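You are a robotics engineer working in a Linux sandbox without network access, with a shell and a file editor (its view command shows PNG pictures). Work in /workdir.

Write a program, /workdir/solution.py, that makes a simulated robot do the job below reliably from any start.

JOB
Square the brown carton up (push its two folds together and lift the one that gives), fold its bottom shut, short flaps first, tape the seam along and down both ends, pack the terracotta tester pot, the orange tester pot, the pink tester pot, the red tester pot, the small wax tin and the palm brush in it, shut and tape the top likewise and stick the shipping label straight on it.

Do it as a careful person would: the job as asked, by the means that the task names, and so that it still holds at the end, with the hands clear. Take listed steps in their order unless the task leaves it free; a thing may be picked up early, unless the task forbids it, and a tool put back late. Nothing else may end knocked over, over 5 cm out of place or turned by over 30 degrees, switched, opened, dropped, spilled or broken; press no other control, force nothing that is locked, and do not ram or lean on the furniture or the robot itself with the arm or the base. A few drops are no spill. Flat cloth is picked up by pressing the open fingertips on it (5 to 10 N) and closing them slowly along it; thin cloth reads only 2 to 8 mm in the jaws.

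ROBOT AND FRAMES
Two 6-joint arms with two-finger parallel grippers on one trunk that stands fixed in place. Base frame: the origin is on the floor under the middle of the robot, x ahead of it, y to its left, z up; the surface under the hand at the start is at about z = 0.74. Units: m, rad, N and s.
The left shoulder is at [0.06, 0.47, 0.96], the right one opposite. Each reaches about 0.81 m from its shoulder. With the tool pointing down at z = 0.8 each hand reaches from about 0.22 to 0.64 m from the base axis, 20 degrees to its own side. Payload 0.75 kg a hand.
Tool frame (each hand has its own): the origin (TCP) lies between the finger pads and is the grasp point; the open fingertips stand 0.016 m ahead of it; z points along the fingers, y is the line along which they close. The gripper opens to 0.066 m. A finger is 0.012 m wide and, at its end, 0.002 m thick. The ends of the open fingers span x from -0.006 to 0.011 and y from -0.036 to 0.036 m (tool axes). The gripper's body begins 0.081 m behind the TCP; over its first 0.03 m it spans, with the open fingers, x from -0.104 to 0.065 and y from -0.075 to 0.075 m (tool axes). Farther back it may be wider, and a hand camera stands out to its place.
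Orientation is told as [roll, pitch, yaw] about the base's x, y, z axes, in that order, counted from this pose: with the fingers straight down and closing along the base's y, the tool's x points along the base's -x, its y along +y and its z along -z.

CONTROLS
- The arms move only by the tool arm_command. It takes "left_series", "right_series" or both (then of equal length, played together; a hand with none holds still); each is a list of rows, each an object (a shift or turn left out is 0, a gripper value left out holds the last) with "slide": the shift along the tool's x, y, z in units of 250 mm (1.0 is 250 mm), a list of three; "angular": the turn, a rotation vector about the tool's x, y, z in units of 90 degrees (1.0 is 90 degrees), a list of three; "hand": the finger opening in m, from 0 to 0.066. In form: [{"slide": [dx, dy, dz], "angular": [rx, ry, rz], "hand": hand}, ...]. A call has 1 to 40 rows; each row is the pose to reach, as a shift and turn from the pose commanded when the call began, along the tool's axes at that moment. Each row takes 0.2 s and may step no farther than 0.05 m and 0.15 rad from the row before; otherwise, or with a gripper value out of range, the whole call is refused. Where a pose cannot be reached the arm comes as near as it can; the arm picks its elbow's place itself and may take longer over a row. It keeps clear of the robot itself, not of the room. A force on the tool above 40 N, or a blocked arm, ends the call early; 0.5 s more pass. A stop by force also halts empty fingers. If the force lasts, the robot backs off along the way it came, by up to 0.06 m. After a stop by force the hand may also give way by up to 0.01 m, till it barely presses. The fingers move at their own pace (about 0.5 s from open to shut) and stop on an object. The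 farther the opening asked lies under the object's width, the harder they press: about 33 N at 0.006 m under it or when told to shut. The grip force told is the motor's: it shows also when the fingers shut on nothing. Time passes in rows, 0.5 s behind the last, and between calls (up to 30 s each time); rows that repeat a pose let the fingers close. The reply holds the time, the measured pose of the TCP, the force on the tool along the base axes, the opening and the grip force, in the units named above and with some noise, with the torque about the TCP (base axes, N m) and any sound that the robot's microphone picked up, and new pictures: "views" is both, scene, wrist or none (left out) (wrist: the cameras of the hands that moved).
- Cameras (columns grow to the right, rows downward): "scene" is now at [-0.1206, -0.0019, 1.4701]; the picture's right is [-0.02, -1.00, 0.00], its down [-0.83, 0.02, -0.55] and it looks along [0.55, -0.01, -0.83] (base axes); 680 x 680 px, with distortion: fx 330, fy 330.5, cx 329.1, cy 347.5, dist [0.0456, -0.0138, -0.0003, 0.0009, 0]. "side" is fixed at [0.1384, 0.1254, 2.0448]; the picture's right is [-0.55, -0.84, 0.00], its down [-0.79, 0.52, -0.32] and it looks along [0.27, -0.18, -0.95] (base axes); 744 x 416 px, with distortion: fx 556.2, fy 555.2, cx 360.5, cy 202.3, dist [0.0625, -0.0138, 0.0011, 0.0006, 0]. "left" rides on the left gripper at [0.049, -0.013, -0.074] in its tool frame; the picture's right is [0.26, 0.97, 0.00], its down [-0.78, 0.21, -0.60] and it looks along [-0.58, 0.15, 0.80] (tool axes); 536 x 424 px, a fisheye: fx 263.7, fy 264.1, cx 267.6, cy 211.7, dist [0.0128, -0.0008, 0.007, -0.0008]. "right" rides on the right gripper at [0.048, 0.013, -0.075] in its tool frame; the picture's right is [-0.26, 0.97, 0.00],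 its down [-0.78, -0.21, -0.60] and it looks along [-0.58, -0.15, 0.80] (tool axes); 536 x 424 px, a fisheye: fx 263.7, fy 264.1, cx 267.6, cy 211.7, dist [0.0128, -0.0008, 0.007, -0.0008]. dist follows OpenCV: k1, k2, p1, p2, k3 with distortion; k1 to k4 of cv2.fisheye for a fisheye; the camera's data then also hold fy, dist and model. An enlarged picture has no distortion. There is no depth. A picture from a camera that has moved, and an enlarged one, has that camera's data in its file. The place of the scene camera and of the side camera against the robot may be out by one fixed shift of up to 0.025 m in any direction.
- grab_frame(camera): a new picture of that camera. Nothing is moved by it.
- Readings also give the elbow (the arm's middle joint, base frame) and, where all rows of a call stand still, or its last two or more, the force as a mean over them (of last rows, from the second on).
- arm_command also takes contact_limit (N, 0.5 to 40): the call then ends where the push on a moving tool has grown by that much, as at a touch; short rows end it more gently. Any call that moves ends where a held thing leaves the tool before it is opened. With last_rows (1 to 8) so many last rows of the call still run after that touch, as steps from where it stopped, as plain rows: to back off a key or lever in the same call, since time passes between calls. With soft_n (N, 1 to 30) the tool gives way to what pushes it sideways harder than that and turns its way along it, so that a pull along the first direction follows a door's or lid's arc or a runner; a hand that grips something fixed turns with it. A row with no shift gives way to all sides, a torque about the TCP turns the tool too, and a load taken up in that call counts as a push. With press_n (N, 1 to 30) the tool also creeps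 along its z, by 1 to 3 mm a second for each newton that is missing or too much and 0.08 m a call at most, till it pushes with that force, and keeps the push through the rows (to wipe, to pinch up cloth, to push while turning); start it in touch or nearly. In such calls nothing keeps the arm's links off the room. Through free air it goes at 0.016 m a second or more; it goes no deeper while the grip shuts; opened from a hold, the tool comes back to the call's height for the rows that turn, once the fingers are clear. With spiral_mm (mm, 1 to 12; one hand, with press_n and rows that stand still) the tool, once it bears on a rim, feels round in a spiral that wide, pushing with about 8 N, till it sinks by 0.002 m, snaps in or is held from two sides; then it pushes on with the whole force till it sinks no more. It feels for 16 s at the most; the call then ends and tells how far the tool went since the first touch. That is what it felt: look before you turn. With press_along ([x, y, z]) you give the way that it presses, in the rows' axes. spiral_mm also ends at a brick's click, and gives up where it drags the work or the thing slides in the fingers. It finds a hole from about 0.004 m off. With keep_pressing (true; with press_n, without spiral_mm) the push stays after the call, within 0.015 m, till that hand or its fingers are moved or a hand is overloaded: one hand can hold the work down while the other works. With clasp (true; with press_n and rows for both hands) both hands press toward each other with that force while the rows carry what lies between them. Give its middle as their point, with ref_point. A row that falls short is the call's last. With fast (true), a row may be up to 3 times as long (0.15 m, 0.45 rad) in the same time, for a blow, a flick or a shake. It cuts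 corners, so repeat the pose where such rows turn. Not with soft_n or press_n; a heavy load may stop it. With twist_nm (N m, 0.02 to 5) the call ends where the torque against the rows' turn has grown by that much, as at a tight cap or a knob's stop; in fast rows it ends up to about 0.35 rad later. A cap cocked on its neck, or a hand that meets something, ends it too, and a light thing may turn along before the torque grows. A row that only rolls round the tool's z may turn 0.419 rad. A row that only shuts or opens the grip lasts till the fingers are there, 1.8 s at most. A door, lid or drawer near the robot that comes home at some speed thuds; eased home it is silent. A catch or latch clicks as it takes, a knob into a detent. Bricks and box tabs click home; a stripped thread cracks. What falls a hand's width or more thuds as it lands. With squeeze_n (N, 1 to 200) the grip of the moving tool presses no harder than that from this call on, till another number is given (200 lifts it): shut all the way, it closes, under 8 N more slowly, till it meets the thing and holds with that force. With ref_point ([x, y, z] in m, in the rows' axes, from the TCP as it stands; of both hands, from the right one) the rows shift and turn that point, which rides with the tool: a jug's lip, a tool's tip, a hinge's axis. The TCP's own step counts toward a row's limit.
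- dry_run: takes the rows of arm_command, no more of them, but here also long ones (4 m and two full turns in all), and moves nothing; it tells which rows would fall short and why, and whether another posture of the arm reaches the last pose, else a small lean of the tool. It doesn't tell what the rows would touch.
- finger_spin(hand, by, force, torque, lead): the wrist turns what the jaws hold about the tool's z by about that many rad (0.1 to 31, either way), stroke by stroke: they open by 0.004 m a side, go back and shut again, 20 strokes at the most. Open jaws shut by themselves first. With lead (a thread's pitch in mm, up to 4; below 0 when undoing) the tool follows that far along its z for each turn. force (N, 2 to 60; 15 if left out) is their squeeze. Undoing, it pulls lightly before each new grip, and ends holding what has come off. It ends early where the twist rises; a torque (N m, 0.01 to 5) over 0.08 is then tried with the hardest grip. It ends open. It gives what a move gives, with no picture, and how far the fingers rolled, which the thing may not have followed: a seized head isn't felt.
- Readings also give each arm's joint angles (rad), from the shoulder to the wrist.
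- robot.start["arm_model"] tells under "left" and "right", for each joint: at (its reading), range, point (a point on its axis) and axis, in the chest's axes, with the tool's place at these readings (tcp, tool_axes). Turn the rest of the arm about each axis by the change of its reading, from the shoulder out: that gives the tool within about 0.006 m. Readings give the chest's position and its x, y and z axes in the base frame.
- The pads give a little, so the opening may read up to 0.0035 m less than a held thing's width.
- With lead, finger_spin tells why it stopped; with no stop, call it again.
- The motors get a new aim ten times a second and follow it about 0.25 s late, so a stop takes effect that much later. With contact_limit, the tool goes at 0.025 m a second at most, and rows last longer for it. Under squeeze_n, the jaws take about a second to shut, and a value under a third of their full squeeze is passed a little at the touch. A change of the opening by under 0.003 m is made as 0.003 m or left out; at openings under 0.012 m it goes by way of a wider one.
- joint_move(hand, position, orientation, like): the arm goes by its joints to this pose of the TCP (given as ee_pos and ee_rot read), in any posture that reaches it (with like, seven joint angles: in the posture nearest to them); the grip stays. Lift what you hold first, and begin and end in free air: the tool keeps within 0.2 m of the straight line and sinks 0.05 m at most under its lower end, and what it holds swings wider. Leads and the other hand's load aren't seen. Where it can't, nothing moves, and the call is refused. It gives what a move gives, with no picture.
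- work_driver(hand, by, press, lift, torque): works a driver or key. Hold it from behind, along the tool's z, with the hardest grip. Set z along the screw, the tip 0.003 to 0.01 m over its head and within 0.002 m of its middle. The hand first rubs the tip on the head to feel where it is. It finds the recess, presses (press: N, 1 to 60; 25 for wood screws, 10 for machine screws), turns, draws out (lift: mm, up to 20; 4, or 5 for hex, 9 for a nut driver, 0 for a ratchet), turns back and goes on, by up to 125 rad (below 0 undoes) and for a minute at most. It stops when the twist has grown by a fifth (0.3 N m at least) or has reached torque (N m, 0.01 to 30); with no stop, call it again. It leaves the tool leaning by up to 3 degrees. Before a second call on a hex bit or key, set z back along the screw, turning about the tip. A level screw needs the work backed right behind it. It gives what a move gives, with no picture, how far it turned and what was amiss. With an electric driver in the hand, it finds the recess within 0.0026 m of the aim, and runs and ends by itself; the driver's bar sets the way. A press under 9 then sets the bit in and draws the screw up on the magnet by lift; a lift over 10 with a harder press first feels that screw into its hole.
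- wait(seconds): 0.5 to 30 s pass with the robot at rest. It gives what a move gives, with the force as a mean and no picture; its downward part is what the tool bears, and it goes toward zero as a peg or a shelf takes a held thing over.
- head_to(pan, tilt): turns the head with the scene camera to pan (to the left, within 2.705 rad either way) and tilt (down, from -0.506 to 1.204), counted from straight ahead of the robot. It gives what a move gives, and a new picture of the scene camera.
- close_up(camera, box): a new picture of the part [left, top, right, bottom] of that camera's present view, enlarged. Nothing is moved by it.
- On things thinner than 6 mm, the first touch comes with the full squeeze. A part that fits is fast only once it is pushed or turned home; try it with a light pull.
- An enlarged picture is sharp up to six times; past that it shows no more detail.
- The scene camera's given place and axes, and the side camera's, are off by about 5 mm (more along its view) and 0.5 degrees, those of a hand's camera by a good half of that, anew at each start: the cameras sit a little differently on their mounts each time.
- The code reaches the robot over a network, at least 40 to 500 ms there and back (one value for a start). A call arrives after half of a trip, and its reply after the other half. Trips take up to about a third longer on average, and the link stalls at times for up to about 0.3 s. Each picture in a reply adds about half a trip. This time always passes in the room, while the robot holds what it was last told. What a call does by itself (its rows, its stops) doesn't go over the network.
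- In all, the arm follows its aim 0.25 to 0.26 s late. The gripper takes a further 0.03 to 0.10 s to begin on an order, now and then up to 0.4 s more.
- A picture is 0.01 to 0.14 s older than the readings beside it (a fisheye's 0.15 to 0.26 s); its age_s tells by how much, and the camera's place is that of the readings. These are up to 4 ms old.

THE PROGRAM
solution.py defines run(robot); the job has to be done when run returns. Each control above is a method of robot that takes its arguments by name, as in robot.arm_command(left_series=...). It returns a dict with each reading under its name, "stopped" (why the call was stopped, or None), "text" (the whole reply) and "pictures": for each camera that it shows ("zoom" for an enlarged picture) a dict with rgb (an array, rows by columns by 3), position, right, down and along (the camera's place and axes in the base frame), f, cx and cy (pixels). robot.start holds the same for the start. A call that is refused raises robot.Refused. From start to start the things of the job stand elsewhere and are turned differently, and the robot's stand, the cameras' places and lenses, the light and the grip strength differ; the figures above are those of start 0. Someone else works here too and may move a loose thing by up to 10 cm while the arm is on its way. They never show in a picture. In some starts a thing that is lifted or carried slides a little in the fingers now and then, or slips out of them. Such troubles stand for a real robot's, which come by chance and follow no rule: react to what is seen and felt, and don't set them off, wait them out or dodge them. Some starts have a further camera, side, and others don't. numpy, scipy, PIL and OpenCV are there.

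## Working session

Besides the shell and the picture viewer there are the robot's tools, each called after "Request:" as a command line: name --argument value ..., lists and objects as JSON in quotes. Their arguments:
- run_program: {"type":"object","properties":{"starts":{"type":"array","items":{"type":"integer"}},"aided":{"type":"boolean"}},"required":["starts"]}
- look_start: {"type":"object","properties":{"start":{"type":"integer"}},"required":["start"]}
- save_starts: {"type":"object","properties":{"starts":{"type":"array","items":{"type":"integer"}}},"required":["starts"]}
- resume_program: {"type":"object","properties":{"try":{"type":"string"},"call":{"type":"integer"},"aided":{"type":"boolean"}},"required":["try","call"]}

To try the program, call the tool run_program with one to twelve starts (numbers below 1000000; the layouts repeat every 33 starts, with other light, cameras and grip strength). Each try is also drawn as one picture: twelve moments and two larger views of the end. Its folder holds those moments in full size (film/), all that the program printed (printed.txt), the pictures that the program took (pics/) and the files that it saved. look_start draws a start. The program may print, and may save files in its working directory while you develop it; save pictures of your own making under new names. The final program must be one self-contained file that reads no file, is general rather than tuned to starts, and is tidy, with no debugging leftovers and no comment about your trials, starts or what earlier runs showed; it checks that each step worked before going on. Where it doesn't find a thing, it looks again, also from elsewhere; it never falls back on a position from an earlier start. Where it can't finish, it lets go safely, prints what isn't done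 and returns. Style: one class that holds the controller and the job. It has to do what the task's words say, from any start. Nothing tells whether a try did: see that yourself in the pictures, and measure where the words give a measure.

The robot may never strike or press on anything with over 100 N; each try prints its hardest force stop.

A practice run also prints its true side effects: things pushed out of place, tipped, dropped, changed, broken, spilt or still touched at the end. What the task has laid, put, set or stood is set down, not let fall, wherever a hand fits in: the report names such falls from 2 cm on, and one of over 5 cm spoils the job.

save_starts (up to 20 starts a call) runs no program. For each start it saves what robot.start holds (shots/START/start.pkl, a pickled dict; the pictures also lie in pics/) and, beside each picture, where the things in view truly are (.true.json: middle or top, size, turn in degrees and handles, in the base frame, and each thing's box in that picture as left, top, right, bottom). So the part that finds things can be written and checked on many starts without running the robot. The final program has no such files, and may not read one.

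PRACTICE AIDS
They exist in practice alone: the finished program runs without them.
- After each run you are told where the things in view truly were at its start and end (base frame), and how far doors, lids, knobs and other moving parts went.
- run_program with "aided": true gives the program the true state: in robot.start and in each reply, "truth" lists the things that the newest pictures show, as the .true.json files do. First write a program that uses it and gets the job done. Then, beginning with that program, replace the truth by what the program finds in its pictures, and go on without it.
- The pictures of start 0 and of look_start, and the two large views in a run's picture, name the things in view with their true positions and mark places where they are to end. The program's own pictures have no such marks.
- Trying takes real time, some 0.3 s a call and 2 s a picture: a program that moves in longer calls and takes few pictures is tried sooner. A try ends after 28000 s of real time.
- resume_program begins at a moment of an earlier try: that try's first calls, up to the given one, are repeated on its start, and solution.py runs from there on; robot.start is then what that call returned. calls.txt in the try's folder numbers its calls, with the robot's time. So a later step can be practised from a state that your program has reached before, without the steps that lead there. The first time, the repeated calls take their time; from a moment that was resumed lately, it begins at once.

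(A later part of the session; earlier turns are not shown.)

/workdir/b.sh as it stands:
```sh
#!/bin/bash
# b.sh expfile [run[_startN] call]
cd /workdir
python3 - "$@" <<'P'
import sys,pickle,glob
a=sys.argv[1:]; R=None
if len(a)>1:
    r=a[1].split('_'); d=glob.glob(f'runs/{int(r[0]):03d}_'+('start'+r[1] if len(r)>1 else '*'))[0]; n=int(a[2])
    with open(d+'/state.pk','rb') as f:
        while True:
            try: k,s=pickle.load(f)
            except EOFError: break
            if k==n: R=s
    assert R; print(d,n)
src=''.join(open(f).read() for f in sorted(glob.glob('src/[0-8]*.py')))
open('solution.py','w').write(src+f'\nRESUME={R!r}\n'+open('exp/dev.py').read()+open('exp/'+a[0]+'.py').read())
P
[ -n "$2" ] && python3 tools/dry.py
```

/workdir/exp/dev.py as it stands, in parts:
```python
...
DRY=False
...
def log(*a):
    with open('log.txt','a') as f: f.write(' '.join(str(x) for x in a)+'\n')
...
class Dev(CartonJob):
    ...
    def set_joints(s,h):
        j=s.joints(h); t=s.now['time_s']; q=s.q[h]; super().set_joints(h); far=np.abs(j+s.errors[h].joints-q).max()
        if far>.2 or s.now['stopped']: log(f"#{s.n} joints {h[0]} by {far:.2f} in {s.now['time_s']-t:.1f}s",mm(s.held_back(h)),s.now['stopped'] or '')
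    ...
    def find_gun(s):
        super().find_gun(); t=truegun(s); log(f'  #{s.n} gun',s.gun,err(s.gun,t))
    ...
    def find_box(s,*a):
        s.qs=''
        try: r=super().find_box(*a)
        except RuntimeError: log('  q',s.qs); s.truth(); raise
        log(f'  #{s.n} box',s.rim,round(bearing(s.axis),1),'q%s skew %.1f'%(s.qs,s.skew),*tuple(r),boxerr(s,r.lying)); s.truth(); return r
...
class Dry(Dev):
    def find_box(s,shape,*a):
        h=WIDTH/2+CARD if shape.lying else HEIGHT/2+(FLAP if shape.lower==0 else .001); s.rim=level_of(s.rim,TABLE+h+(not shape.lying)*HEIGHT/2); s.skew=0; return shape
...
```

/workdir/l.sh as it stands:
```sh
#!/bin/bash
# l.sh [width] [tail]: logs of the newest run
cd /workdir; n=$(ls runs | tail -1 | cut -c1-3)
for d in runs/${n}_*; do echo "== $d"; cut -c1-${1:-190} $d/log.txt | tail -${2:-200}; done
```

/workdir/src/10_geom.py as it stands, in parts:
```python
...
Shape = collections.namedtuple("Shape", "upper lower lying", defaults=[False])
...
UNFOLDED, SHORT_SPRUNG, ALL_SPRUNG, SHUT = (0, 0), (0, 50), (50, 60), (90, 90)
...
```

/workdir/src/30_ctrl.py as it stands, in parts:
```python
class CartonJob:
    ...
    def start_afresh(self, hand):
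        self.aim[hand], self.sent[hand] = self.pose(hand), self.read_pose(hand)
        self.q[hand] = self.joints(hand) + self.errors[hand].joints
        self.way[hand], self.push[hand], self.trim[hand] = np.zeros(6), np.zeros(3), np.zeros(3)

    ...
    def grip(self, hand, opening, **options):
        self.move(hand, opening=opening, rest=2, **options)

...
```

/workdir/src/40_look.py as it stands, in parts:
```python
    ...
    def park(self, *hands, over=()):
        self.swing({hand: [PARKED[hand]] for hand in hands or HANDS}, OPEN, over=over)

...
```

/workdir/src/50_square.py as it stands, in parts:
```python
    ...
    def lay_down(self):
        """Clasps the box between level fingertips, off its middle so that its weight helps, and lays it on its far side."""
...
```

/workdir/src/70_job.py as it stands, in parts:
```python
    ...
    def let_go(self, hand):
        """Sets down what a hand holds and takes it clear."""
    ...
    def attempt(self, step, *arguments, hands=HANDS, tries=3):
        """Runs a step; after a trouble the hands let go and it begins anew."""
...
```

```bash
cd /workdir && cat src/10_geom.py
```

```text
"""Makes up a flat carton, tapes it, packs it and labels it with two arms."""
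import collections
import contextlib
import itertools

import cv2
import numpy as np
from scipy.ndimage import maximum_filter1d
from scipy.optimize import least_squares
from scipy.spatial.transform import Rotation

X, Y, Z = np.eye(3)
HANDS = ("left", "right")
CAMERAS = HANDS + ("scene",)
TOOL_DOWN = np.diag([-1.0, 1.0, -1.0])
Row = collections.namedtuple("Row", "sent aim opening push way joints")
Errors = collections.namedtuple("Errors", "seat joints base")
Shape = collections.namedtuple("Shape", "upper lower lying", defaults=[False])
Thing = collections.namedtuple("Thing", "width height grip rings")

# The arm: shoulder places, link lengths, joint ranges and joint stiffness (N m / rad).
SHOULDER = {"left": np.array([0.06, 0.47, 0.96]), "right": np.array([0.06, -0.47, 0.96])}
UPPER_ARM = np.array([0.0595, 0.0, 0.3])
FOREARM, WRIST_TO_TCP = 0.3, 0.1998
JOINT_RANGE = np.array([[-3.054, 3.054], [-1.815, 1.221], [0.2, 3.106],
                        [-3.054, 3.054], [-1.832, 2.199], [-3.054, 3.054]])
JOINT_STIFFNESS = np.array([60.0, 265.0, 227.0, 10.4, 37.0, 10.4])
TIP = np.array([0.0045, 0.0, 0.016])
OPEN = 0.066
JOINT_SIGN = {"left": np.array([-1, 1, 1, -1, 1, -1]), "right": np.ones(6)}
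FINGER_END = np.array([[0.0149, 0.043, -0.009], [0.009, 0.035, 0.016], [0.009, 0.0328, 0.016],
                       [-0.0002, 0.0328, 0.016], [-0.0051, 0.033, -0.009]])
HAND_PARTS = [((-0.022, 0.022), (-0.075, 0.075), (-0.106, -0.081)), ((-0.113, -0.06), (-0.021, 0.021), (-0.145, -0.1)),
              ((0.034, 0.065), (-0.027, 0.027), (-0.098, -0.068)), ((-0.03, 0.03), (-0.03, 0.03), (-0.23, -0.106))]
HAND_STRUTS = [((-0.07, -0.02), (-0.015, 0.015), (-0.17, -0.12)), ((-0.025, 0.025), (-0.055, 0.055), (-0.15, -0.1))]
HAND_CAMERA = np.array([0.049, 0.0, -0.074])
PARKED = {"left": (np.array([0.3, 0.42, 1.0]), TOOL_DOWN), "right": (np.array([0.28, -0.52, 1.0]), TOOL_DOWN)}
HEAD_PAN, HEAD_TILT = -0.2, 0.9
LOOKOUTS = [("right", (0.56, -0.15)), ("left", (0.45, 0.08)), ("right", (0.5, -0.55)), ("left", (0.56, 0.2))]

# The table and the carton.
TABLE = 0.74
LENGTH, WIDTH, HEIGHT, FLAP, CARD, SLOT = 0.22, 0.16, 0.102, 0.08, 0.0034, 0.0074
FLAT_TOP, SHORT_HINGE, LONG_HINGE = 0.0122, 0.1117, 0.0817
CLASP, SHOVE = 6, 0.11

# A shape of the box: the angles of its upper long and short flaps, that of the lower flaps, and whether it lies on its side.
UNFOLDED, SHORT_SPRUNG, ALL_SPRUNG, SHUT = (0, 0), (0, 50), (50, 60), (90, 90)

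# Where the box is worked on, and where it is laid on its side to be turned over: x, y and the heading of its length.
WORK, ON_SIDE = np.array([[0.395, -0.19, -59.0], [0.46, -0.14, -73.0]])

# Colours, as ranges of lightness, warmth and greenness against the bare table.
COLOURS = {"card": ((0.2, 1.9), (0.105, 0.6), (-0.04, 0.04)), "tape": ((0.2, 1.9), (0.28, 0.7), (-0.04, 0.04)),
           "red": ((0.2, 1.9), (0.28, 0.9), (-0.4, -0.11)), "paint": ((0.2, 1.9), (0.18, 0.9), (-0.4, -0.035)),
           "black": ((0, 0.53), (-0.2, 0.2), (-0.1, 0.1)), "paper": ((1.45, 9), (-0.08, 0.1), (-0.04, 0.04)),
           "lid": ((0.35, 1.3), (0.06, 0.17), (-0.005, 0.04)), "wood": ((0.4, 1.9), (0.09, 0.3), (0.007, 0.04)),
           "dark": ((0, 0.82), (-0.2, 0.06), (-0.04, 0.04)), "table": ((0.5, 1.5), (-0.06, 0.07), (-0.025, 0.025))}
PAINTS = {"terracotta pot": (0.38, -0.08), "orange pot": (0.49, -0.06), "pink pot": (0.27, -0.25), "red pot": (0.45, -0.21)}

# The things to pack: width, height, width and level of the grip, and the rings (radius, from, to, colour) that they are made of.
POT = Thing(0.045, 0.052, (0.045, 0.043), [(0.021, 0, 0.006, "paint"), (0.021, 0.006, 0.035, "any"), (0.021, 0.035, 0.04, "paint"),
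                                           (0.0225, 0.04, 0.052, "black"), (0.0162, 0.052, 0.052, "paint")])
THINGS = {**dict.fromkeys(PAINTS, POT),
          "wax tin": Thing(0.054, 0.028, (0.054, 0.02), [(0.027, 0, 0.028, "any"), (0.0235, 0.028, 0.028, "lid")]),
          "palm brush": Thing(0.04, 0.062, (0.03, 0.036), [(0.02, 0.004, 0.02, "wood"), (0.0145, 0.027, 0.036, "any"),
                                                           (0.0165, 0.04, 0.06, "wood")])}
LABEL, LABEL_LEVEL, LABEL_ACROSS = np.array([0.114, 0.076]), 0.815, -0.037
FEEDER = ((-0.03, 0.085), (-0.058, 0.058), (-0.075, -0.001))

# The things' places in the box: along, across, and the way that the hand leans.
PLACES = [(0, 0.04, 90), (-0.003, -0.04, -103), (0.06, 0.037, 48), (0.06, -0.037, -48), (-0.06, 0.037, 132), (-0.06, -0.037, -132)]
PACKING_TILT, PAD, FLOOR = 30, np.array([0.0045, 0.0, 0.008]), 0.0075

# The tape gun, in its own axes: from the middle of its roller, x toward its nose, z up as it lies.
GUN_LEVEL, ROLLER = 0.768, 0.012
GUN_ROLL, GUN_GRIP = np.array([[-0.106, 0.06, 0.0], [-0.181, 0.0345, -0.017]])
GUN_HELD = np.array([34.0, 0.003, -0.0035, -0.004])
TAPE_DOWN, ON_END, ON_TOP = 0.05, LENGTH / 2 + CARD + ROLLER, CARD / 2 + ROLLER


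def vec(*values):
    return np.array(values, float)


def unit(v):
    return np.asarray(v, float) / np.linalg.norm(v)


def sin(degrees):
    return np.sin(np.radians(degrees))


def cos(degrees):
    return np.cos(np.radians(degrees))


def turn(axis, degrees):
    return Rotation.from_rotvec(unit(axis) * np.radians(degrees)).as_matrix()


def rotvec(R):
    return Rotation.from_matrix(R).as_rotvec()


def between(start, end, t):
    """The pose that lies a share t of the way from one pose to another."""
    return start[0] + t * (end[0] - start[0]), start[1] @ Rotation.from_rotvec(t * rotvec(start[1].T @ end[1])).as_matrix()


def steps_between(start, end, length, angle):
    return max(np.linalg.norm(end[0] - start[0]) / length, np.linalg.norm(rotvec(start[1].T @ end[1])) / angle)


def heading(degrees):
    return vec(np.cos(np.radians(degrees)), np.sin(np.radians(degrees)), 0.0)


def bearing(v):
    return np.degrees(np.arctan2(v[1], v[0]))


def wrap(degrees, period=360.0):
    return (degrees + period / 2) % period - period / 2


def frame(z, y):
    """Tool axes with the fingers along z that close as nearly as possible along y."""
    z = unit(z)
    y = unit(np.asarray(y, float) - z * (z @ y))
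    return np.stack([np.cross(y, z), y, z], axis=1)


def slant(toward, degrees):
    """The direction that leans from straight down toward a level direction."""
    return np.sin(np.radians(degrees)) * unit(toward) - np.cos(np.radians(degrees)) * Z


def leaning(toward, tilt, roll=0.0):
    """Tool axes that lean by tilt toward a bearing; unrolled, the hand's camera is on the lower side."""
    return frame(slant(heading(toward), tilt), heading(toward + 90)) @ turn(Z, roll)


def tipped(point, R, opening=None, push=None):
    """A waypoint that puts the middle between the fingertips at a point."""
    return point - R @ TIP, R, opening, push


def reaching(hand, point, tilt, opening=None, push=None, roll=0.0):
    """A waypoint for the fingertips with the hand leaning in its arm's plane, so that the forearm need not roll."""
    return tipped(point, leaning(bearing(point - SHOULDER[hand]), tilt, roll), opening, push)


def looking(point, toward, tilt, distance):
    """A waypoint from which the hand's camera sees a point past the fingertips, along a slanting line."""
    R = leaning(toward, tilt - 15)
    return point - distance * slant(heading(toward), tilt) - R @ HAND_CAMERA, R


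def hand_points(p, R, opening):
    """Points on the outside of a hand."""
    points = [point for part in HAND_PARTS for point in itertools.product(*(np.linspace(*span, 4) for span in part))]
    points += [(x, side * (opening / 2 + 0.003 + 0.022 * t), 0.016 - 0.071 * t)
               for t in np.linspace(0, 1, 8) for x in (-0.028 * t, 0.0045, 0.009 + 0.019 * t) for side in (-1, 1)]
    return p + np.array(points) @ R.T


def level_of(place, z):
    return vec(place[0], place[1], z)


def block(middle, top, radius=0.0, half=(0.0, 0.0), axis=X):
    """Something that stands on the table: a rectangle that is widened by a radius."""
    return np.asarray(middle[:2], float), np.array([axis[:2], np.cross(Z, axis)[:2]]), np.array(half), radius, top


def outline(ground):
    """Points on the table round a block's rectangle."""
    middle, axes, half = ground[:3]
    own = [pair for t in np.linspace(-1, 1, 17) for side in (-1, 1) for pair in ((t, side), (side, t))]
    return np.c_[middle + own * half @ axes, np.full(len(own), TABLE)]


def beside(points, ground):
    """The level distances of points from a block."""
    middle, axes, half, radius = ground[:4]
    beyond = np.abs((points[:, :2] - middle) @ axes.T) - half
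    return np.linalg.norm(np.maximum(beyond, 0), axis=1) + np.minimum(beyond.max(axis=1), 0) - radius


def clearance(points, blocks):
    """The least distance of points from blocks."""
    least = 1.0
    for ground in blocks:
        aside, above = beside(points, ground), points[:, 2] - ground[4]
        least = min(least, np.where((aside > 0) & (above > 0), np.hypot(aside, above), np.maximum(aside, above)).min())
    return least


def lift_over(p, R, blocks):
    """By how much a hand, with room for a thing in it, has to rise to pass over blocks."""
    points = np.r_[hand_points(p, R, OPEN), p + cylinder(0.03, -0.055, 0)]
    return max([0] + [np.max(ground[4] + 0.012 - points[beside(points, ground) < 0.02, 2], initial=0) for ground in blocks])


def fold_holds(place, level=0.009):
    """Waypoints on the flat carton's middle line: for the left fingertips, the right hand's outer one, and that at the rising fold."""
    along = heading(place[2])
    fold = level_of(place, TABLE) - (LENGTH + WIDTH) / 2 * along

    def left(d, z, tilt=20, push=None):
        return tipped(fold + d * along + z * Z, leaning(place[2], tilt), 0.04, push)

    def right(d, z, push=None, tilt=25):
        return tipped(fold + d * along + z * Z + 0.015 * slant(-along, 90 + tilt), leaning(place[2] + 180, tilt, 90), 0.03, push)

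    def corner(angle, inward, down=0.0, slid=0.0, **more):
        return right(slid + LENGTH - inward + WIDTH * cos(angle), WIDTH * sin(angle) + level - 0.0056 - down, **more)

    return left, right, corner


def wall_hold(roll, centre, axis, angle=0.0, out=0.0, opening=None, lean=0.0):
    """A waypoint for pinching the upper wall of the lying carton from its near end, with the carton turned up by an angle."""
    R = turn(axis, angle)
    inward, top = R @ np.cross(Z, axis), R @ Z
    spot = centre + top * (WIDTH + CARD) / 2 - inward * (HEIGHT / 2 - 0.01 + out) + axis * out * np.tan(np.radians(lean))
    return tipped(spot, frame(inward * cos(lean) - axis * sin(lean), roll * top), opening)


def standing_up(centre, along, level, lying=True):
    """Paths that pinch a wall of the open carton (waypoint 3), set it in the work place with its middle at a level (12) and leave it."""
    goal, ahead, angle = level_of(WORK, level), heading(WORK[2]), 0 if lying else -90
    carrying = [(level_of(centre + t * (goal - centre), TABLE + 0.17), unit(along + t * (ahead - along)), angle - t * (90 + angle))
                for t in np.linspace(0, 1, 7)]
    setting = [(goal + 0.015 * Z, ahead, -90), (goal, ahead, -90), (goal, ahead, -90, 0.05, 0.03, 15), (goal, ahead, -90, 0.11, 0.03, 28)]
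    return [[wall_hold(roll, *step) for step in [(centre + 0.1 * lying * Z, along, angle, 0.115, 0.04, lean), (centre, along, angle, 0.11, 0.04, lean),
                                                 (centre, along, angle, 0.04, 0.04, lean / 2), (centre, along, angle)] + carrying + setting]
            for lean in ((0, -10, -20, -30) if lying else (0, 15, 28)) for roll in (1, -1)]


PLATFORM = block((-0.13, 0), 0.85, 0, (0.31, 0.8))
WORK_GROUND = [block(WORK, 1.0, 0.02, (0.115, 0.1), heading(WORK[2])), block(ON_SIDE, 1.0, 0.01, (0.115, 0.09), heading(ON_SIDE[2]))]


def about_y(a):
    return np.array([[np.cos(a), 0, np.sin(a)], [0, 1, 0], [-np.sin(a), 0, np.cos(a)]])


def about_z(a):
    return np.array([[np.cos(a), -np.sin(a), 0], [np.sin(a), np.cos(a), 0], [0, 0, 1]])


def arm_chain(hand, q):
    """Pose of the TCP, and a point on and the direction of each joint's axis."""
    upper = about_z(q[0]) @ about_y(q[1])
    fore = upper @ about_y(q[2])
    rolled = fore @ about_z(q[3])
    R = rolled @ about_y(q[4]) @ about_z(q[5])
    elbow = SHOULDER[hand] + upper @ UPPER_ARM
    wrist = elbow + FOREARM * fore[:, 2]
    points = np.array([SHOULDER[hand], SHOULDER[hand], elbow, wrist, wrist, wrist])
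    axes = np.array([Z, upper[:, 1], upper[:, 1], fore[:, 2], rolled[:, 1], R[:, 2]])
    return wrist + WRIST_TO_TCP * R[:, 2], R, points, axes


def postures(hand, p, R):
    """The joint angles (elbow up, wrist bent either way) for a pose of the TCP; none beyond the reach."""
    w = p - WRIST_TO_TCP * R[:, 2] - SHOULDER[hand]
    upper, lean = np.linalg.norm(UPPER_ARM), np.arctan2(UPPER_ARM[0], UPPER_ARM[2])
    cosine = (w @ w - upper ** 2 - FOREARM ** 2) / (2 * upper * FOREARM)
    if abs(cosine) > 1:
        return []
    bend = np.arccos(cosine)
    waist = np.arctan2(w[1], w[0])
    rise = np.arctan2(np.hypot(w[0], w[1]), w[2]) - np.arctan2(FOREARM * np.sin(bend), upper + FOREARM * cosine)
    M = (about_z(waist) @ about_y(rise + bend)).T @ R
    return [vec(waist, rise - lean, bend + lean, np.arctan2(way * M[1, 2], way * M[0, 2]),
                way * np.arccos(np.clip(M[2, 2], -1, 1)), np.arctan2(way * M[2, 1], -way * M[2, 0])) for way in (1, -1)]


def arm_joints(hand, p, R, near):
    """The joint angles for a pose that follow on from others without a jump; None beyond the reach."""
    found = [near + wrap(q - near, 2 * np.pi) for q in postures(hand, p, R)]
    return min(found, key=lambda q: np.abs(q - near).sum(), default=None)


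def eased_joints(hand, p, R, near):
    """Like arm_joints, but with the wrist nearly straight the tool's axes give a little, so that the forearm rolls slowly."""
    q = arm_joints(hand, p, R, near)
    if q is None or abs(q[3] - near[3]) < 0.05 + 0.5 * abs(q[4]):
        return q
    roll = near[3] + (0.05 + 0.5 * abs(q[4])) * np.sign(q[3] - near[3])

    def miss(others):
        place, axes = arm_chain(hand, np.insert(others, 3, roll))[:2]
        return np.r_[place - p, 0.02 * rotvec(axes.T @ R)]

    return np.insert(least_squares(miss, np.delete(near, 3)).x, 3, roll)


def joint_margin(q):
    """How far (rad) the joints stay from their ends, and the wrist from the arm's own base; negative beyond them."""
    if q is None:
        return -1.0
    wrist = about_y(q[1]) @ (UPPER_ARM + FOREARM * about_y(q[2])[:, 2])
    return min(np.min(q - JOINT_RANGE[:, 0]), np.min(JOINT_RANGE[:, 1] - q), q[2] - 0.3, 4 * (np.linalg.norm(wrist) - 0.135))


def path_margin(hand, q, path):
    """The least margin of the joints, and of the elbow and the wrist from being straight, along waypoints."""
    least = 1.0
    for start, end in zip(path[:1] + path, path):
        for t in np.linspace(0, 1, int(steps_between(start, end, 0.04, 0.2)) + 2)[1:]:
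            q = arm_joints(hand, *between(start, end, t), q)
            if q is None:
                return -1.0
            least = min(least, joint_margin(q), q[2] - 0.52, 0.05 + abs(q[4]) / 2)
    return least


def best_margin(hand, paths):
    return max((path_margin(hand, q, path) for path in paths for q in postures(hand, *path[0][:2])), default=-1.0)


def joint_lag(hand, q, way, force, contact):
    """How far the soft joints rest from their command: sag, a load on the tool, and friction against their way."""
    p, R, points, axes = arm_chain(hand, q)

    def lever(point, pull=-Z):
        return np.einsum("ij,ij->i", np.cross(point - points, pull), axes)

    tool, wrist, elbow = lever(p), lever(points[3]), lever(points[2])
    g1, g2 = tool[1] + (wrist[1] + elbow[1]) / 2, tool[2] + wrist[2] / 2
    sag = vec(0, 22 * g1 + 0.7, 21 * g2, 85 * tool[3], 15 * tool[4] + 0.7, 0) / 1000
    friction = vec(5, 10.7 * abs(g1) + 3.1, 7 * abs(g2) + 4.7, 2.3, 3.3, 4.7) / 1000
    extra = lever(p + R @ contact, force) / JOINT_STIFFNESS
    return sag + extra - way * friction
```

Request:
resume_program --try "106_start13" --call 399 --aided true

```text
start 13: the program ran to its end; ended at 842 s after 25 calls; force stops 0; side effects: none; picture: runs/123_start13/film.png
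truly, at the start (base frame, m): terracotta tester pot middle [0.391, 0.027, 0.766], turned 76.0 degrees; brown carton inside top [0.411, -0.214, 0.823], turned -103.0 degrees; orange tester pot middle [0.321, 0.031, 0.766], turned -10.0 degrees; pink tester pot middle [0.407, 0.108, 0.766], turned -172.0 degrees; red tester pot middle [0.545, -0.05, 0.766], turned -48.0 degrees; small wax tin middle [0.547, 0.117, 0.754], turned -179.0 degrees; palm brush middle [0.421, -0.045, 0.771], turned 142.0 degrees; shipping label middle [0.636, 0.055, 0.815], turned -97.0 degrees; brown carton left wall middle [0.461, -0.194, 0.748], turned to 2.0 degrees (shut 90.0, open 0.0); brown carton back wall middle [0.419, -0.38, 0.751], turned to 178.0 degrees (shut 90.0, open 0.0); brown carton front bottom flap middle [0.365, -0.204, 0.742], turned to 0.0 degrees (shut 90.0, open 0.0); brown carton left bottom flap middle [0.375, -0.175, 0.748], turned to 0.0 degrees (shut 90.0, open 0.0); brown carton back bottom flap middle [0.33, -0.36, 0.751], turned to 0.0 degrees (shut 90.0, open 0.0); brown carton left top flap middle [0.546, -0.214, 0.748], turned to 0.0 degrees (shut 90.0, open 0.0); brown carton front top flap middle [0.543, -0.244, 0.742], turned to 0.0 degrees (shut 90.0, open 0.0); brown carton back top flap middle [0.508, -0.4, 0.751], turned to 0.0 degrees (shut 90.0, open 0.0)
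truly, at the end (base frame, m): brown carton middle [0.313, -0.195, 0.871], turned -64.0 degrees; terracotta tester pot middle [0.391, 0.027, 0.766], turned 76.0 degrees; brown carton inside top [0.387, -0.16, 0.916], turned -64.0 degrees; orange tester pot middle [0.326, 0.109, 0.766], turned -16.0 degrees; pink tester pot middle [0.407, 0.108, 0.766], turned -172.0 degrees; red tester pot middle [0.49, 0.059, 0.766], turned -104.0 degrees; small wax tin middle [0.547, 0.117, 0.754], turned -179.0 degrees; palm brush middle [0.611, -0.062, 0.771], turned -175.0 degrees; shipping label middle [0.636, 0.055, 0.815], turned -97.0 degrees; brown carton right wall middle [0.437, -0.262, 0.871], turned to 88.5 degrees (shut 90.0, open 0.0); brown carton right bottom flap middle [0.42, -0.225, 0.918], turned to 90.0 degrees (shut 90.0, open 0.0); brown carton front bottom flap middle [0.35, -0.177, 0.922], turned to 90.0 degrees (shut 90.0, open 0.0); brown carton right top flap middle [0.436, -0.262, 0.784], turned to 0.0 degrees (shut 90.0, open 0.0); red tape gun middle [0.502, -0.673, 0.769], turned -9.0 degrees; brown carton front top flap middle [0.314, -0.195, 0.78], turned to 0.1 degrees (shut 90.0, open 0.0); brown carton back bottom flap middle [0.426, -0.145, 0.922], turned to 90.3 degrees (shut 90.0, open 0.0)
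truly, parts that move: brown carton left wall turns from 90 (shut) to 0 (open) degrees: 2 at the start, 2 to 134.4 on the way, 88.5 at the end; brown carton back wall turns from 90 (shut) to 0 (open) degrees: 178 at the start, 45.6 to 178 on the way, 91.5 at the end; brown carton front bottom flap turns from 90 (shut) to 0 (open) degrees: 0 at the start, -0.7 to 90.3 on the way, 90 at the end; brown carton left bottom flap turns from 90 (shut) to 0 (open) degrees: 0 at the start, 0 to 105.2 on the way, 90 at the end; brown carton back bottom flap turns from 90 (shut) to 0 (open) degrees: 0 at the start, 0 to 90.3 on the way, 90.3 at the end; brown carton left top flap turns from 90 (shut) to 0 (open) degrees: 0 at the start, 0 to 0 on the way, -0 at the end; brown carton front top flap turns from 90 (shut) to 0 (open) degrees: 0 at the start, -4.3 to 0.8 on the way, 0.1 at the end; brown carton back top flap turns from 90 (shut) to 0 (open) degrees: 0 at the start, 0 to 6.5 on the way, 4.1 at the end
```

```bash
cd /workdir && ./l.sh 200 30
```

```text
== runs/123_start13
#399 t=789 real=0 > let_go right
#399 t=789 real=0 > put_gun_back
#401 joints r by 0.58 in 1.4s [  0   9 -11] 
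  taped 0.97 top
  taped 0.0 -0.1134
False
  #424 gun [  0.456  -0.686 -10.057] err -5 -4 -1.1
[ 0.46  -0.676 -8.929]
end #424 t=838 real=61
```

```bash
cd /workdir && grep -n -E "^ *(39[6-9]|40[0-3])\b" runs/106_start13/calls.txt | cut -c1-260; tail -8 runs/106_start13/log.txt | cut -c1-220; echo; grep -E "^ *(39[8-9]|40[0-6])\b" runs/123_start13/calls.txt | cut -c1-200
```

```text
396:396 783.9 s arm_command
397:397 785.5 s arm_command
398:398 786.3 s joint_move
399:399 788.6 s arm_command
  #388 [-116    1  -23] true [-127    2  -30] ax [0 0] lean -59 rot [ 1 -1 -3] F [-16   7  -5] box 0 o22.2
  #390 [-137    1  -19] true [-147    2  -26] ax [-1  0] lean -59 rot [ 1  0 -3] F [13 -7 -5] box 0 o22.0
#395 t=777 real=90 > put_gun_back
   #399 ['stopped in row 7 (right hand): the held thing left the tool; the commanded pose is now the measured one']
   #399 heard ['thud']
#399 !! put_gun_back: stopped in row 7 (right hand): the held thing left the tool; the commanded pose is now the measured one
line 1951, in run line 2019, in script line 1595, in put_gun_back line 857, in swing line 876, in lead_joints line 1884, in play line 806, in play RuntimeError: stopped in row 7 (right hand): the held thing left the tool
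end #399 t=789 real=101

398 785.6 s joint_move
399 789.4 s arm_command
400 791.4 s arm_command
401 792.8 s joint_move
402 796.9 s arm_command
403 797.7 s joint_move
404 798.8 s arm_command
405 800.6 s arm_command
406 802.9 s arm_command
```

```bash
cd /workdir && cat > exp/e83.py <<'P'
def script(b):
    b.start_afresh('right'); b.set_joints('right')
    if not DRY:
        try: b.grip('right',.066); b.grip('right',0.)
        except RuntimeError as e: log(e)
    b.let_go('right'); b.attempt(b.tidy_gun,hands=['right'],tries=4); b.find_gun(); log(b.gun_home)
    b.attempt(b.set_upright,90)
P
./b.sh e83 106_13 399
```

```text
runs/106_start13 399
DRY t=94 ok
```

Request:
resume_program --try "106_start13" --call 399 --aided true

```text
start 13: the program ran to its end; ended at 1068 s after 125 calls; force stops 1, the hardest at 58 N; side effects: none; picture: runs/124_start13/film.png
truly, at the start (base frame, m): terracotta tester pot middle [0.391, 0.027, 0.766], turned 76.0 degrees; brown carton inside top [0.411, -0.214, 0.823], turned -103.0 degrees; orange tester pot middle [0.321, 0.031, 0.766], turned -10.0 degrees; pink tester pot middle [0.407, 0.108, 0.766], turned -172.0 degrees; red tester pot middle [0.545, -0.05, 0.766], turned -48.0 degrees; small wax tin middle [0.547, 0.117, 0.754], turned -179.0 degrees; palm brush middle [0.421, -0.045, 0.771], turned 142.0 degrees; shipping label middle [0.636, 0.055, 0.815], turned -97.0 degrees; brown carton left wall middle [0.461, -0.194, 0.748], turned to 2.0 degrees (shut 90.0, open 0.0); brown carton back wall middle [0.419, -0.38, 0.751], turned to 178.0 degrees (shut 90.0, open 0.0); brown carton front bottom flap middle [0.365, -0.204, 0.742], turned to 0.0 degrees (shut 90.0, open 0.0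); brown carton left bottom flap middle [0.375, -0.175, 0.748], turned to 0.0 degrees (shut 90.0, open 0.0); brown carton back bottom flap middle [0.33, -0.36, 0.751], turned to 0.0 degrees (shut 90.0, open 0.0); brown carton left top flap middle [0.546, -0.214, 0.748], turned to 0.0 degrees (shut 90.0, open 0.0); brown carton front top flap middle [0.543, -0.244, 0.742], turned to 0.0 degrees (shut 90.0, open 0.0); brown carton back top flap middle [0.508, -0.4, 0.751], turned to 0.0 degrees (shut 90.0, open 0.0)
truly, at the end (base frame, m): brown carton middle [0.633, -0.115, 0.792], turned -78.0 degrees; terracotta tester pot middle [0.391, 0.027, 0.766], turned 76.0 degrees; brown carton inside top [0.553, -0.131, 0.748], turned -78.0 degrees; orange tester pot middle [0.326, 0.109, 0.766], turned -16.0 degrees; pink tester pot middle [0.407, 0.108, 0.766], turned -172.0 degrees; red tester pot middle [0.49, 0.059, 0.766], turned -104.0 degrees; small wax tin middle [0.547, 0.117, 0.754], turned -179.0 degrees; palm brush middle [0.643, -0.054, 0.771], turned -163.0 degrees; shipping label middle [0.636, 0.055, 0.815], turned -97.0 degrees; brown carton back top flap middle [0.474, -0.152, 0.884], turned to 0.3 degrees (shut 90.0, open 0.0); brown carton left top flap middle [0.532, -0.032, 0.879], turned to 11.8 degrees (shut 90.0, open 0.0); brown carton back wall middle [0.473, -0.152, 0.792], turned to 91.5 degrees (shut 90.0, open 0.0); brown carton right top flap middle [0.575, -0.242, 0.88], turned to 1.4 degrees (shut 90.0, open 0.0); brown carton front top flap middle [0.633, -0.115, 0.884], turned to -0.2 degrees (shut 90.0, open 0.0); brown carton left wall middle [0.531, -0.024, 0.792], turned to 88.5 degrees (shut 90.0, open 0.0); brown carton back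 bottom flap middle [0.513, -0.144, 0.742], turned to 90.1 degrees (shut 90.0, open 0.0)
truly, parts that move: brown carton left wall turns from 90 (shut) to 0 (open) degrees: 2 at the start, 2 to 88.5 on the way, 88.5 at the end; brown carton back wall turns from 90 (shut) to 0 (open) degrees: 178 at the start, 91.5 to 178 on the way, 91.5 at the end; brown carton front bottom flap turns from 90 (shut) to 0 (open) degrees: 0 at the start, 0 to 90.1 on the way, 90 at the end; brown carton left bottom flap turns from 90 (shut) to 0 (open) degrees: 0 at the start, 0 to 90 on the way, 89.8 at the end; brown carton back bottom flap turns from 90 (shut) to 0 (open) degrees: 0 at the start, 0 to 90.3 on the way, 90.1 at the end; brown carton left top flap turns from 90 (shut) to 0 (open) degrees: 0 at the start, -13.9 to 30.6 on the way, 11.8 at the end; brown carton front top flap turns from 90 (shut) to 0 (open) degrees: 0 at the start, -0.4 to 0 on the way, -0.2 at the end; brown carton back top flap turns from 90 (shut) to 0 (open) degrees: 0 at the start, -0.8 to 2 on the way, 0.3 at the end
the right hand fell short; trying again
the left hand fell short; trying again
the right hand can't reach [ 0.583 -0.136  0.964]; trying again
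```

```bash
cd /workdir && ./l.sh 200 40
```

```text
== runs/124_start13
#402 t=793 real=4 > let_go right
#402 t=793 real=4 > put_gun_back
   #409 ["right hand out of reach, approached as far as the arm can: row 1 (row 1: the arm can't take that pose from this posture; short by 0.0 m and 0.052 rad)"]
#409 !! put_gun_back: the right hand fell short
#409 t=807 real=19 > put_gun_back
  #426 gun [  0.461  -0.69  -10.243] 
[ 0.46  -0.676 -8.929]
  #427 box [ 0.396 -0.183  0.922] -58.6 q 0.86 skew 4.4 (90, 90) 0 False err 1 -4 0 0.2 n4
  @427 brown carton [0.328, -0.22, 0.871] y-59.0 t90 | Bb=90 Bw=92 Fb=90 Lb=90 Lt=-0 Lw=88 Rb=90
#427 t=837 real=54 > lay_down
  #445 box [ 0.326 -0.21   0.922] -61.4 q 0.79 0.89 0.90 0.89 skew 3.4 (90, 90) 0 False err -2 -4 0 0.0 n4
  @445 brown carton [0.258, -0.247, 0.871] y-61.0 t90 | red tape gun [0.507, -0.676, 0.769] y-9.0 t0 | Bb=90 Fb=90 Ft=-0 Lb=90 Rb=90 Rw=88
#445 t=879 real=83 > lay_down
   #450 ["left hand out of reach, approached as far as the arm can: row 5 (row 5: the arm would meet the robot's body; short by 0.009 m and 0.017 rad)"]
   #456 ["left hand out of reach, approached as far as the arm can: row 11 (row 11: the arm can't take that pose from this posture; short by 0.004 m and 0.017 rad)"]
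#456 t=912 real=106 > let_go left
#460 t=919 real=111 > let_go right
  #465 box [ 0.41  -0.152  0.922] -72.7 q 0.80 skew 2.0 (90, 90) 0 False err -2 -80 17 -2.0 n1
  @465 brown carton [0.457, -0.138, 0.905] y-71.0 t180 | red tape gun [0.507, -0.676, 0.769] y-9.0 t0 | Bt=1 Ft=-0 Rb=90 Rt=1 Rw=88
#465 t=927 real=117 > lay_down
  #480 box [ 0.469 -0.143  0.823] -72.5 q 0.84 skew 0.5 (0, 0) 90 True err 8 41 31 0.0 n4
  @480 brown carton [0.497, -0.123, 0.793] y-73.0 t90 | red tape gun [0.507, -0.676, 0.769] y-9.0 t0 | Bb=90 Bt=1 Bw=92 Rb=90 Rt=1 Rw=88
#480 t=967 real=148 > stand_up
  #494 box [ 0.506 -0.162  0.843] -68.1 q 0.91 skew 1.2 (0, 0) 90 False err 5 -2 0 2.0 n2
  @494 brown carton [0.581, -0.126, 0.793] y-70.0 t90 | red tape gun [0.507, -0.676, 0.769] y-9.0 t0 | Bt=0 Bw=92 Rt=1 Rw=88
#494 t=1002 real=170 > stand_up
#494 !! stand_up: the right hand can't reach [ 0.583 -0.136  0.964]
#494 t=1002 real=170 > let_go left
#498 t=1006 real=172 > let_go right
  #503 box [ 0.507 -0.161  0.922] -68.6 q 0.83 skew 1.7 (90, 90) 0 False []
  @503 brown carton [0.581, -0.126, 0.793] y-70.0 t90 | red tape gun [0.507, -0.676, 0.769] y-9.0 t0 | Bt=0 Bw=92 Rt=1 Rw=88
#503 t=1009 real=175 > lay_down
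  #518 box [ 0.507 -0.131  0.823] -73.2 q 0.92 skew 0.8 (0, 0) 90 True err 7 38 -18 0.0 n2
  @518 brown carton [0.538, -0.11, 0.793] y-73.0 t90 | red tape gun [0.507, -0.676, 0.769] y-9.0 t0 | Bt=0 Bw=92 Rt=1 Rw=88
#518 t=1048 real=203 > stand_up
   #524 ['stopped in row 29 (right hand): the force on the tool passed its limit at 58 N (the readings are from after the stop); the commanded pose is now the measured on']
#524 !! stand_up: stopped in row 29 (right hand): the force on the tool passed its limit at 58 N (the readings are from after the stop); the commanded pose is now the measured one
ne 1840, in set_upright line 1421, in stand_up line 1931, in follow line 830, in follow line 1963, in play line 826, in play RuntimeError: stopped in row 29 (right hand): the force on the tool passed 
end #524 t=1068 real=216
```

```bash
cd /workdir && ls runs/124_start13/pics | head -40 | tr '\n' ' '; ls runs/124_start13/film; sed -n '400,450p' runs/124_start13/calls.txt | awk '{printf "%s:%s:%s ", $1,$2,$4}'
```

```text
474_zoom.json 474_zoom.png 475_zoom.json 475_zoom.png 476_zoom.json 476_zoom.png 477_zoom.json 477_zoom.png 493_zoom.json 493_zoom.png 494_zoom.json 494_zoom.png 495_zoom.json 495_zoom.png 496_zoom.json 496_zoom.png 517_zoom.json 517_zoom.png 532_zoom.json 532_zoom.png 547_zoom.json 547_zoom.png 556_zoom.json 556_zoom.png 572_zoom.json 572_zoom.png 00_786s.png
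01_828s.png
02_828s.png
03_873s.png
04_873s.png
05_919s.png
06_919s.png
07_974s.png
08_974s.png
09_1031s.png
10_1031s.png
11_1068s.png
400:790.2:joint_move 401:791.3:arm_command 402:792.9:arm_command 403:796.7:arm_command 404:797.5:joint_move 405:801.3:arm_command 406:802.1:joint_move 407:803.0:arm_command 408:804.8:arm_command 409:806.6:arm_command 410:811.1:arm_command 411:812.1:joint_move 412:815.9:arm_command 413:816.6:joint_move 414:817.6:arm_command 415:819.4:arm_command 416:820.6:arm_command 417:821.5:arm_command 418:825.4:arm_command 419:826.1:joint_move 420:826.9:arm_command 421:827.9:arm_command 422:835.9:arm_command 423:836.7:joint_move 424:836.7:close_up 425:836.9:close_up 426:840.3:close_up 427:840.5:close_up 428:844.7:arm_command 429:845.5:joint_move 430:851.3:arm_command 431:852.1:joint_move 432:853.7:arm_command 433:855.5:arm_command 434:861.6:arm_command 435:863.1:arm_command 436:865.1:arm_command 437:866.5:arm_command 438:873.1:arm_command 439:873.9:joint_move 440:878.1:arm_command 441:878.8:joint_move 442:878.9:close_up 443:879.3:close_up 444:879.7:close_up 445:880.2:close_up 446:886.6:arm_command 447:887.4:joint_move 448:893.6:arm_command 449:894.4:joint_move 450:896.0:arm_command 
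```

View /workdir/runs/124_start13/film.png

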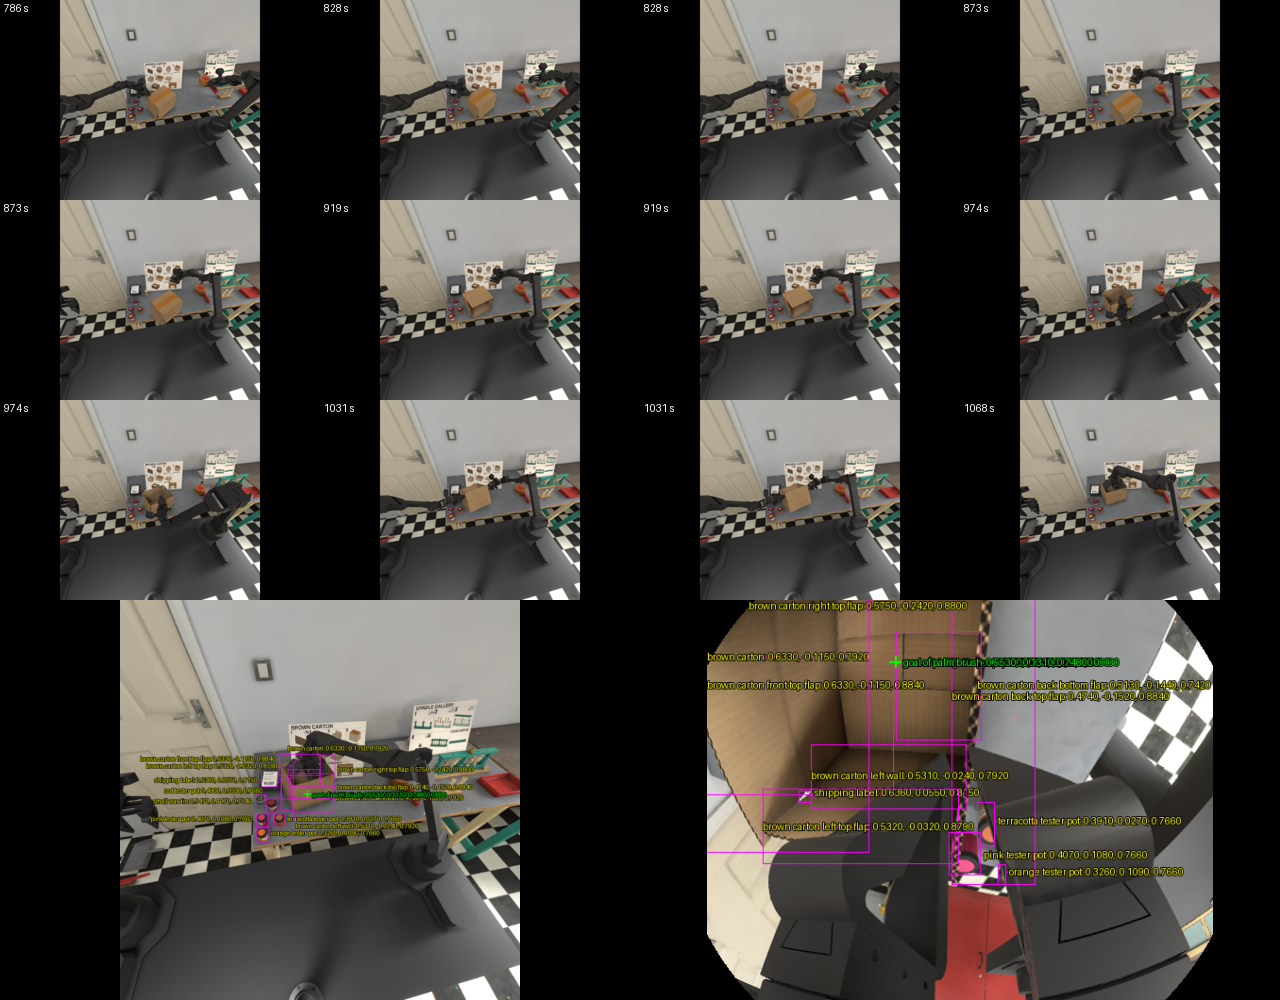

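```bash
cd /workdir && cat > exp/e84.py <<'P'
def script(b):
    b.find_box(Shape(SHUT,0)); b.quiet=False; b.watch=(b.rim-.05*Z,.6)
    b.lay_down(); b.watch=None; b.quiet=True; b.park(); b.find_box(Shape(UNFOLDED,90,True))
P
./b.sh e84 124_13 426
```

```text
runs/124_start13 426
DRY t=36 ok
```

Request:
resume_program --try "124_start13" --call 426 --aided true

```text
start 13: the program ran to its end; ended at 880 s after 23 calls; force stops 0; side effects: none; picture: runs/125_start13/film.png
truly, at the start (base frame, m): terracotta tester pot middle [0.391, 0.027, 0.766], turned 76.0 degrees; brown carton inside top [0.411, -0.214, 0.823], turned -103.0 degrees; orange tester pot middle [0.321, 0.031, 0.766], turned -10.0 degrees; pink tester pot middle [0.407, 0.108, 0.766], turned -172.0 degrees; red tester pot middle [0.545, -0.05, 0.766], turned -48.0 degrees; small wax tin middle [0.547, 0.117, 0.754], turned -179.0 degrees; palm brush middle [0.421, -0.045, 0.771], turned 142.0 degrees; shipping label middle [0.636, 0.055, 0.815], turned -97.0 degrees; brown carton left wall middle [0.461, -0.194, 0.748], turned to 2.0 degrees (shut 90.0, open 0.0); brown carton back wall middle [0.419, -0.38, 0.751], turned to 178.0 degrees (shut 90.0, open 0.0); brown carton front bottom flap middle [0.365, -0.204, 0.742], turned to 0.0 degrees (shut 90.0, open 0.0); brown carton left bottom flap middle [0.375, -0.175, 0.748], turned to 0.0 degrees (shut 90.0, open 0.0); brown carton back bottom flap middle [0.33, -0.36, 0.751], turned to 0.0 degrees (shut 90.0, open 0.0); brown carton left top flap middle [0.546, -0.214, 0.748], turned to 0.0 degrees (shut 90.0, open 0.0); brown carton front top flap middle [0.543, -0.244, 0.742], turned to 0.0 degrees (shut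 90.0, open 0.0); brown carton back top flap middle [0.508, -0.4, 0.751], turned to 0.0 degrees (shut 90.0, open 0.0)
truly, at the end (base frame, m): brown carton middle [0.274, -0.257, 0.871], turned -57.0 degrees; terracotta tester pot middle [0.391, 0.027, 0.766], turned 76.0 degrees; brown carton inside top [0.343, -0.212, 0.916], turned -57.0 degrees; orange tester pot middle [0.326, 0.109, 0.766], turned -16.0 degrees; pink tester pot middle [0.407, 0.108, 0.766], turned -172.0 degrees; red tester pot middle [0.49, 0.059, 0.766], turned -104.0 degrees; small wax tin middle [0.547, 0.117, 0.754], turned -179.0 degrees; palm brush middle [0.611, -0.062, 0.771], turned -175.0 degrees; shipping label middle [0.636, 0.055, 0.815], turned -97.0 degrees; brown carton right wall middle [0.405, -0.307, 0.871], turned to 88.5 degrees (shut 90.0, open 0.0); brown carton right bottom flap middle [0.384, -0.273, 0.918], turned to 90.0 degrees (shut 90.0, open 0.0); brown carton front bottom flap middle [0.308, -0.235, 0.922], turned to 90.0 degrees (shut 90.0, open 0.0); brown carton right top flap middle [0.405, -0.307, 0.784], turned to 0.8 degrees (shut 90.0, open 0.0); brown carton front top flap middle [0.274, -0.258, 0.78], turned to -0.8 degrees (shut 90.0, open 0.0); brown carton back bottom flap middle [0.379, -0.193, 0.922], turned to 90.3 degrees (shut 90.0, open 0.0); brown carton left bottom flap middle [0.304, -0.155, 0.918], turned to 90.0 degrees (shut 90.0, open 0.0)
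truly, parts that move: brown carton left wall turns from 90 (shut) to 0 (open) degrees: 2 at the start, 2 to 88.5 on the way, 88.5 at the end; brown carton back wall turns from 90 (shut) to 0 (open) degrees: 178 at the start, 91.5 to 178 on the way, 91.5 at the end; brown carton front bottom flap turns from 90 (shut) to 0 (open) degrees: 0 at the start, 0 to 90.1 on the way, 90 at the end; brown carton left bottom flap turns from 90 (shut) to 0 (open) degrees: 0 at the start, 0 to 90 on the way, 90 at the end; brown carton back bottom flap turns from 90 (shut) to 0 (open) degrees: 0 at the start, 0 to 90.3 on the way, 90.3 at the end; brown carton left top flap turns from 90 (shut) to 0 (open) degrees: 0 at the start, -13.5 to 1.5 on the way, -13.5 at the end; brown carton front top flap turns from 90 (shut) to 0 (open) degrees: 0 at the start, -0.8 to 0 on the way, -0.8 at the end; brown carton back top flap turns from 90 (shut) to 0 (open) degrees: 0 at the start, -0.4 to 0 on the way, -0.4 at the end
```

```bash
cd /workdir && ./l.sh 200 40
```

```text
== runs/125_start13
  #427 box [ 0.396 -0.183  0.922] -58.4 q 0.85 skew 4.4 (90, 90) 0 False err 1 -4 0 0.4 n4
  @427 brown carton [0.328, -0.22, 0.871] y-59.0 t90 | Bb=90 Bw=92 Fb=90 Lb=90 Lt=-0 Lw=88 Rb=90
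#427 t=840 real=1 > lay_down
#428 t=844 l tip=[ 0.265 -0.07   0.929] d=[ -2  12 -50] dR=[ 6  1 -1] F=[ 3 -8 -3] o=24.0 g=0
#430 t=851 r tip=[ 0.428 -0.342  0.978] d=[ 0  1 -1] dR=[0 0 0] F=[-8  1  1] o=24.0 g=0
#432 t=854 l tip=[ 0.276 -0.112  0.925] d=[ -1 -13  46] dR=[-5 -2 -1] F=[-2  4 21] o=24.0 g=0
#432 t=854 r tip=[ 0.417 -0.325  0.88 ] d=[0 2 1] dR=[0 0 0] F=[-8 -1  2] o=24.0 g=0
  @433 brown carton [0.236, -0.227, 0.863] y-69.0 t86 | Bb=90 Fb=90 Lb=90 Lt=-14 Lw=88 Rb=90 Rw=88
#434 t=855 l tip=[ 0.281 -0.128  0.923] d=[ -7 -12  44] dR=[-5 -3 -1] F=[-10  16  22] o=24.0 g=0
#434 t=855 r tip=[ 0.409 -0.309  0.878] d=[ 2  0 -1] dR=[ 0  0 -1] F=[ 8 -7 -4] o=24.0 g=0
  @435 brown carton [0.24, -0.242, 0.861] y-70.0 t85 | Bb=90 Bw=92 Fb=90 Lb=90 Lw=88 Rb=90 Rw=88
#436 t=862 l tip=[ 0.412 -0.042  0.914] d=[-8 -8  3] dR=[ 0  0 -1] F=[-6  5  3] o=24.0 g=0
#436 t=862 r tip=[ 0.477 -0.229  0.911] d=[-10  22   0] dR=[0 1 2] F=[-9 -1  3] o=24.0 g=0
  @437 brown carton [0.274, -0.257, 0.871] y-57.0 t90 | Bb=90 Bt=-0 Bw=92 Lb=90 Lw=88 Rb=90 Rw=88
#438 t=863 l tip=[ 0.421 -0.039  0.883] d=[-9 -9  3] dR=[ 0  0 -1] F=[-6  4  4] o=24.0 g=0
#438 t=863 r tip=[ 0.487 -0.225  0.88 ] d=[-9 22 -1] dR=[0 0 2] F=[-9 -2  4] o=24.0 g=0
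  @439 brown carton [0.274, -0.257, 0.871] y-57.0 t90 | Bb=90 Bt=-0 Bw=92 Lb=90 Lw=88 Rb=90 Rw=88
#440 t=865 l tip=[ 0.428 -0.005  0.881] d=[0 0 1] dR=[0 0 0] F=[ 6 -5 -6] o=24.0 g=0
#440 t=865 r tip=[ 0.509 -0.27   0.88 ] d=[1 0 0] dR=[1 0 0] F=[-10   2   4] o=24.0 g=0
  @441 brown carton [0.274, -0.257, 0.871] y-57.0 t90 | Bb=90 Bt=-0 Bw=92 Lb=90 Lw=88 Rb=90 Rw=88
#442 t=867 l tip=[0.425 0.01  0.98 ] d=[2 1 0] dR=[0 0 0] F=[ 5 -5 -4] o=24.0 g=0
#442 t=867 r tip=[ 0.514 -0.283  0.978] d=[ 1  1 -3] dR=[0 1 0] F=[ 0  0 -4] o=24.0 g=0
  @443 brown carton [0.274, -0.257, 0.871] y-57.0 t90 | Bb=90 Bw=92 Fb=90 Lb=90 Lw=88 Rb=90 Rw=88
  #449 box [ 0.378 -0.2    0.823] -56.4 q 0.79 0.88 skew 5.9 (0, 0) 90 True err 8 24 -77 0.4 n5
  @449 brown carton [0.274, -0.257, 0.871] y-57.0 t90 | red tape gun [0.507, -0.676, 0.769] y-9.0 t0 | Bb=90 Fb=90 Ft=-1 Lb=90 Rb=90 Rw=88
end #449 t=879 real=34
```

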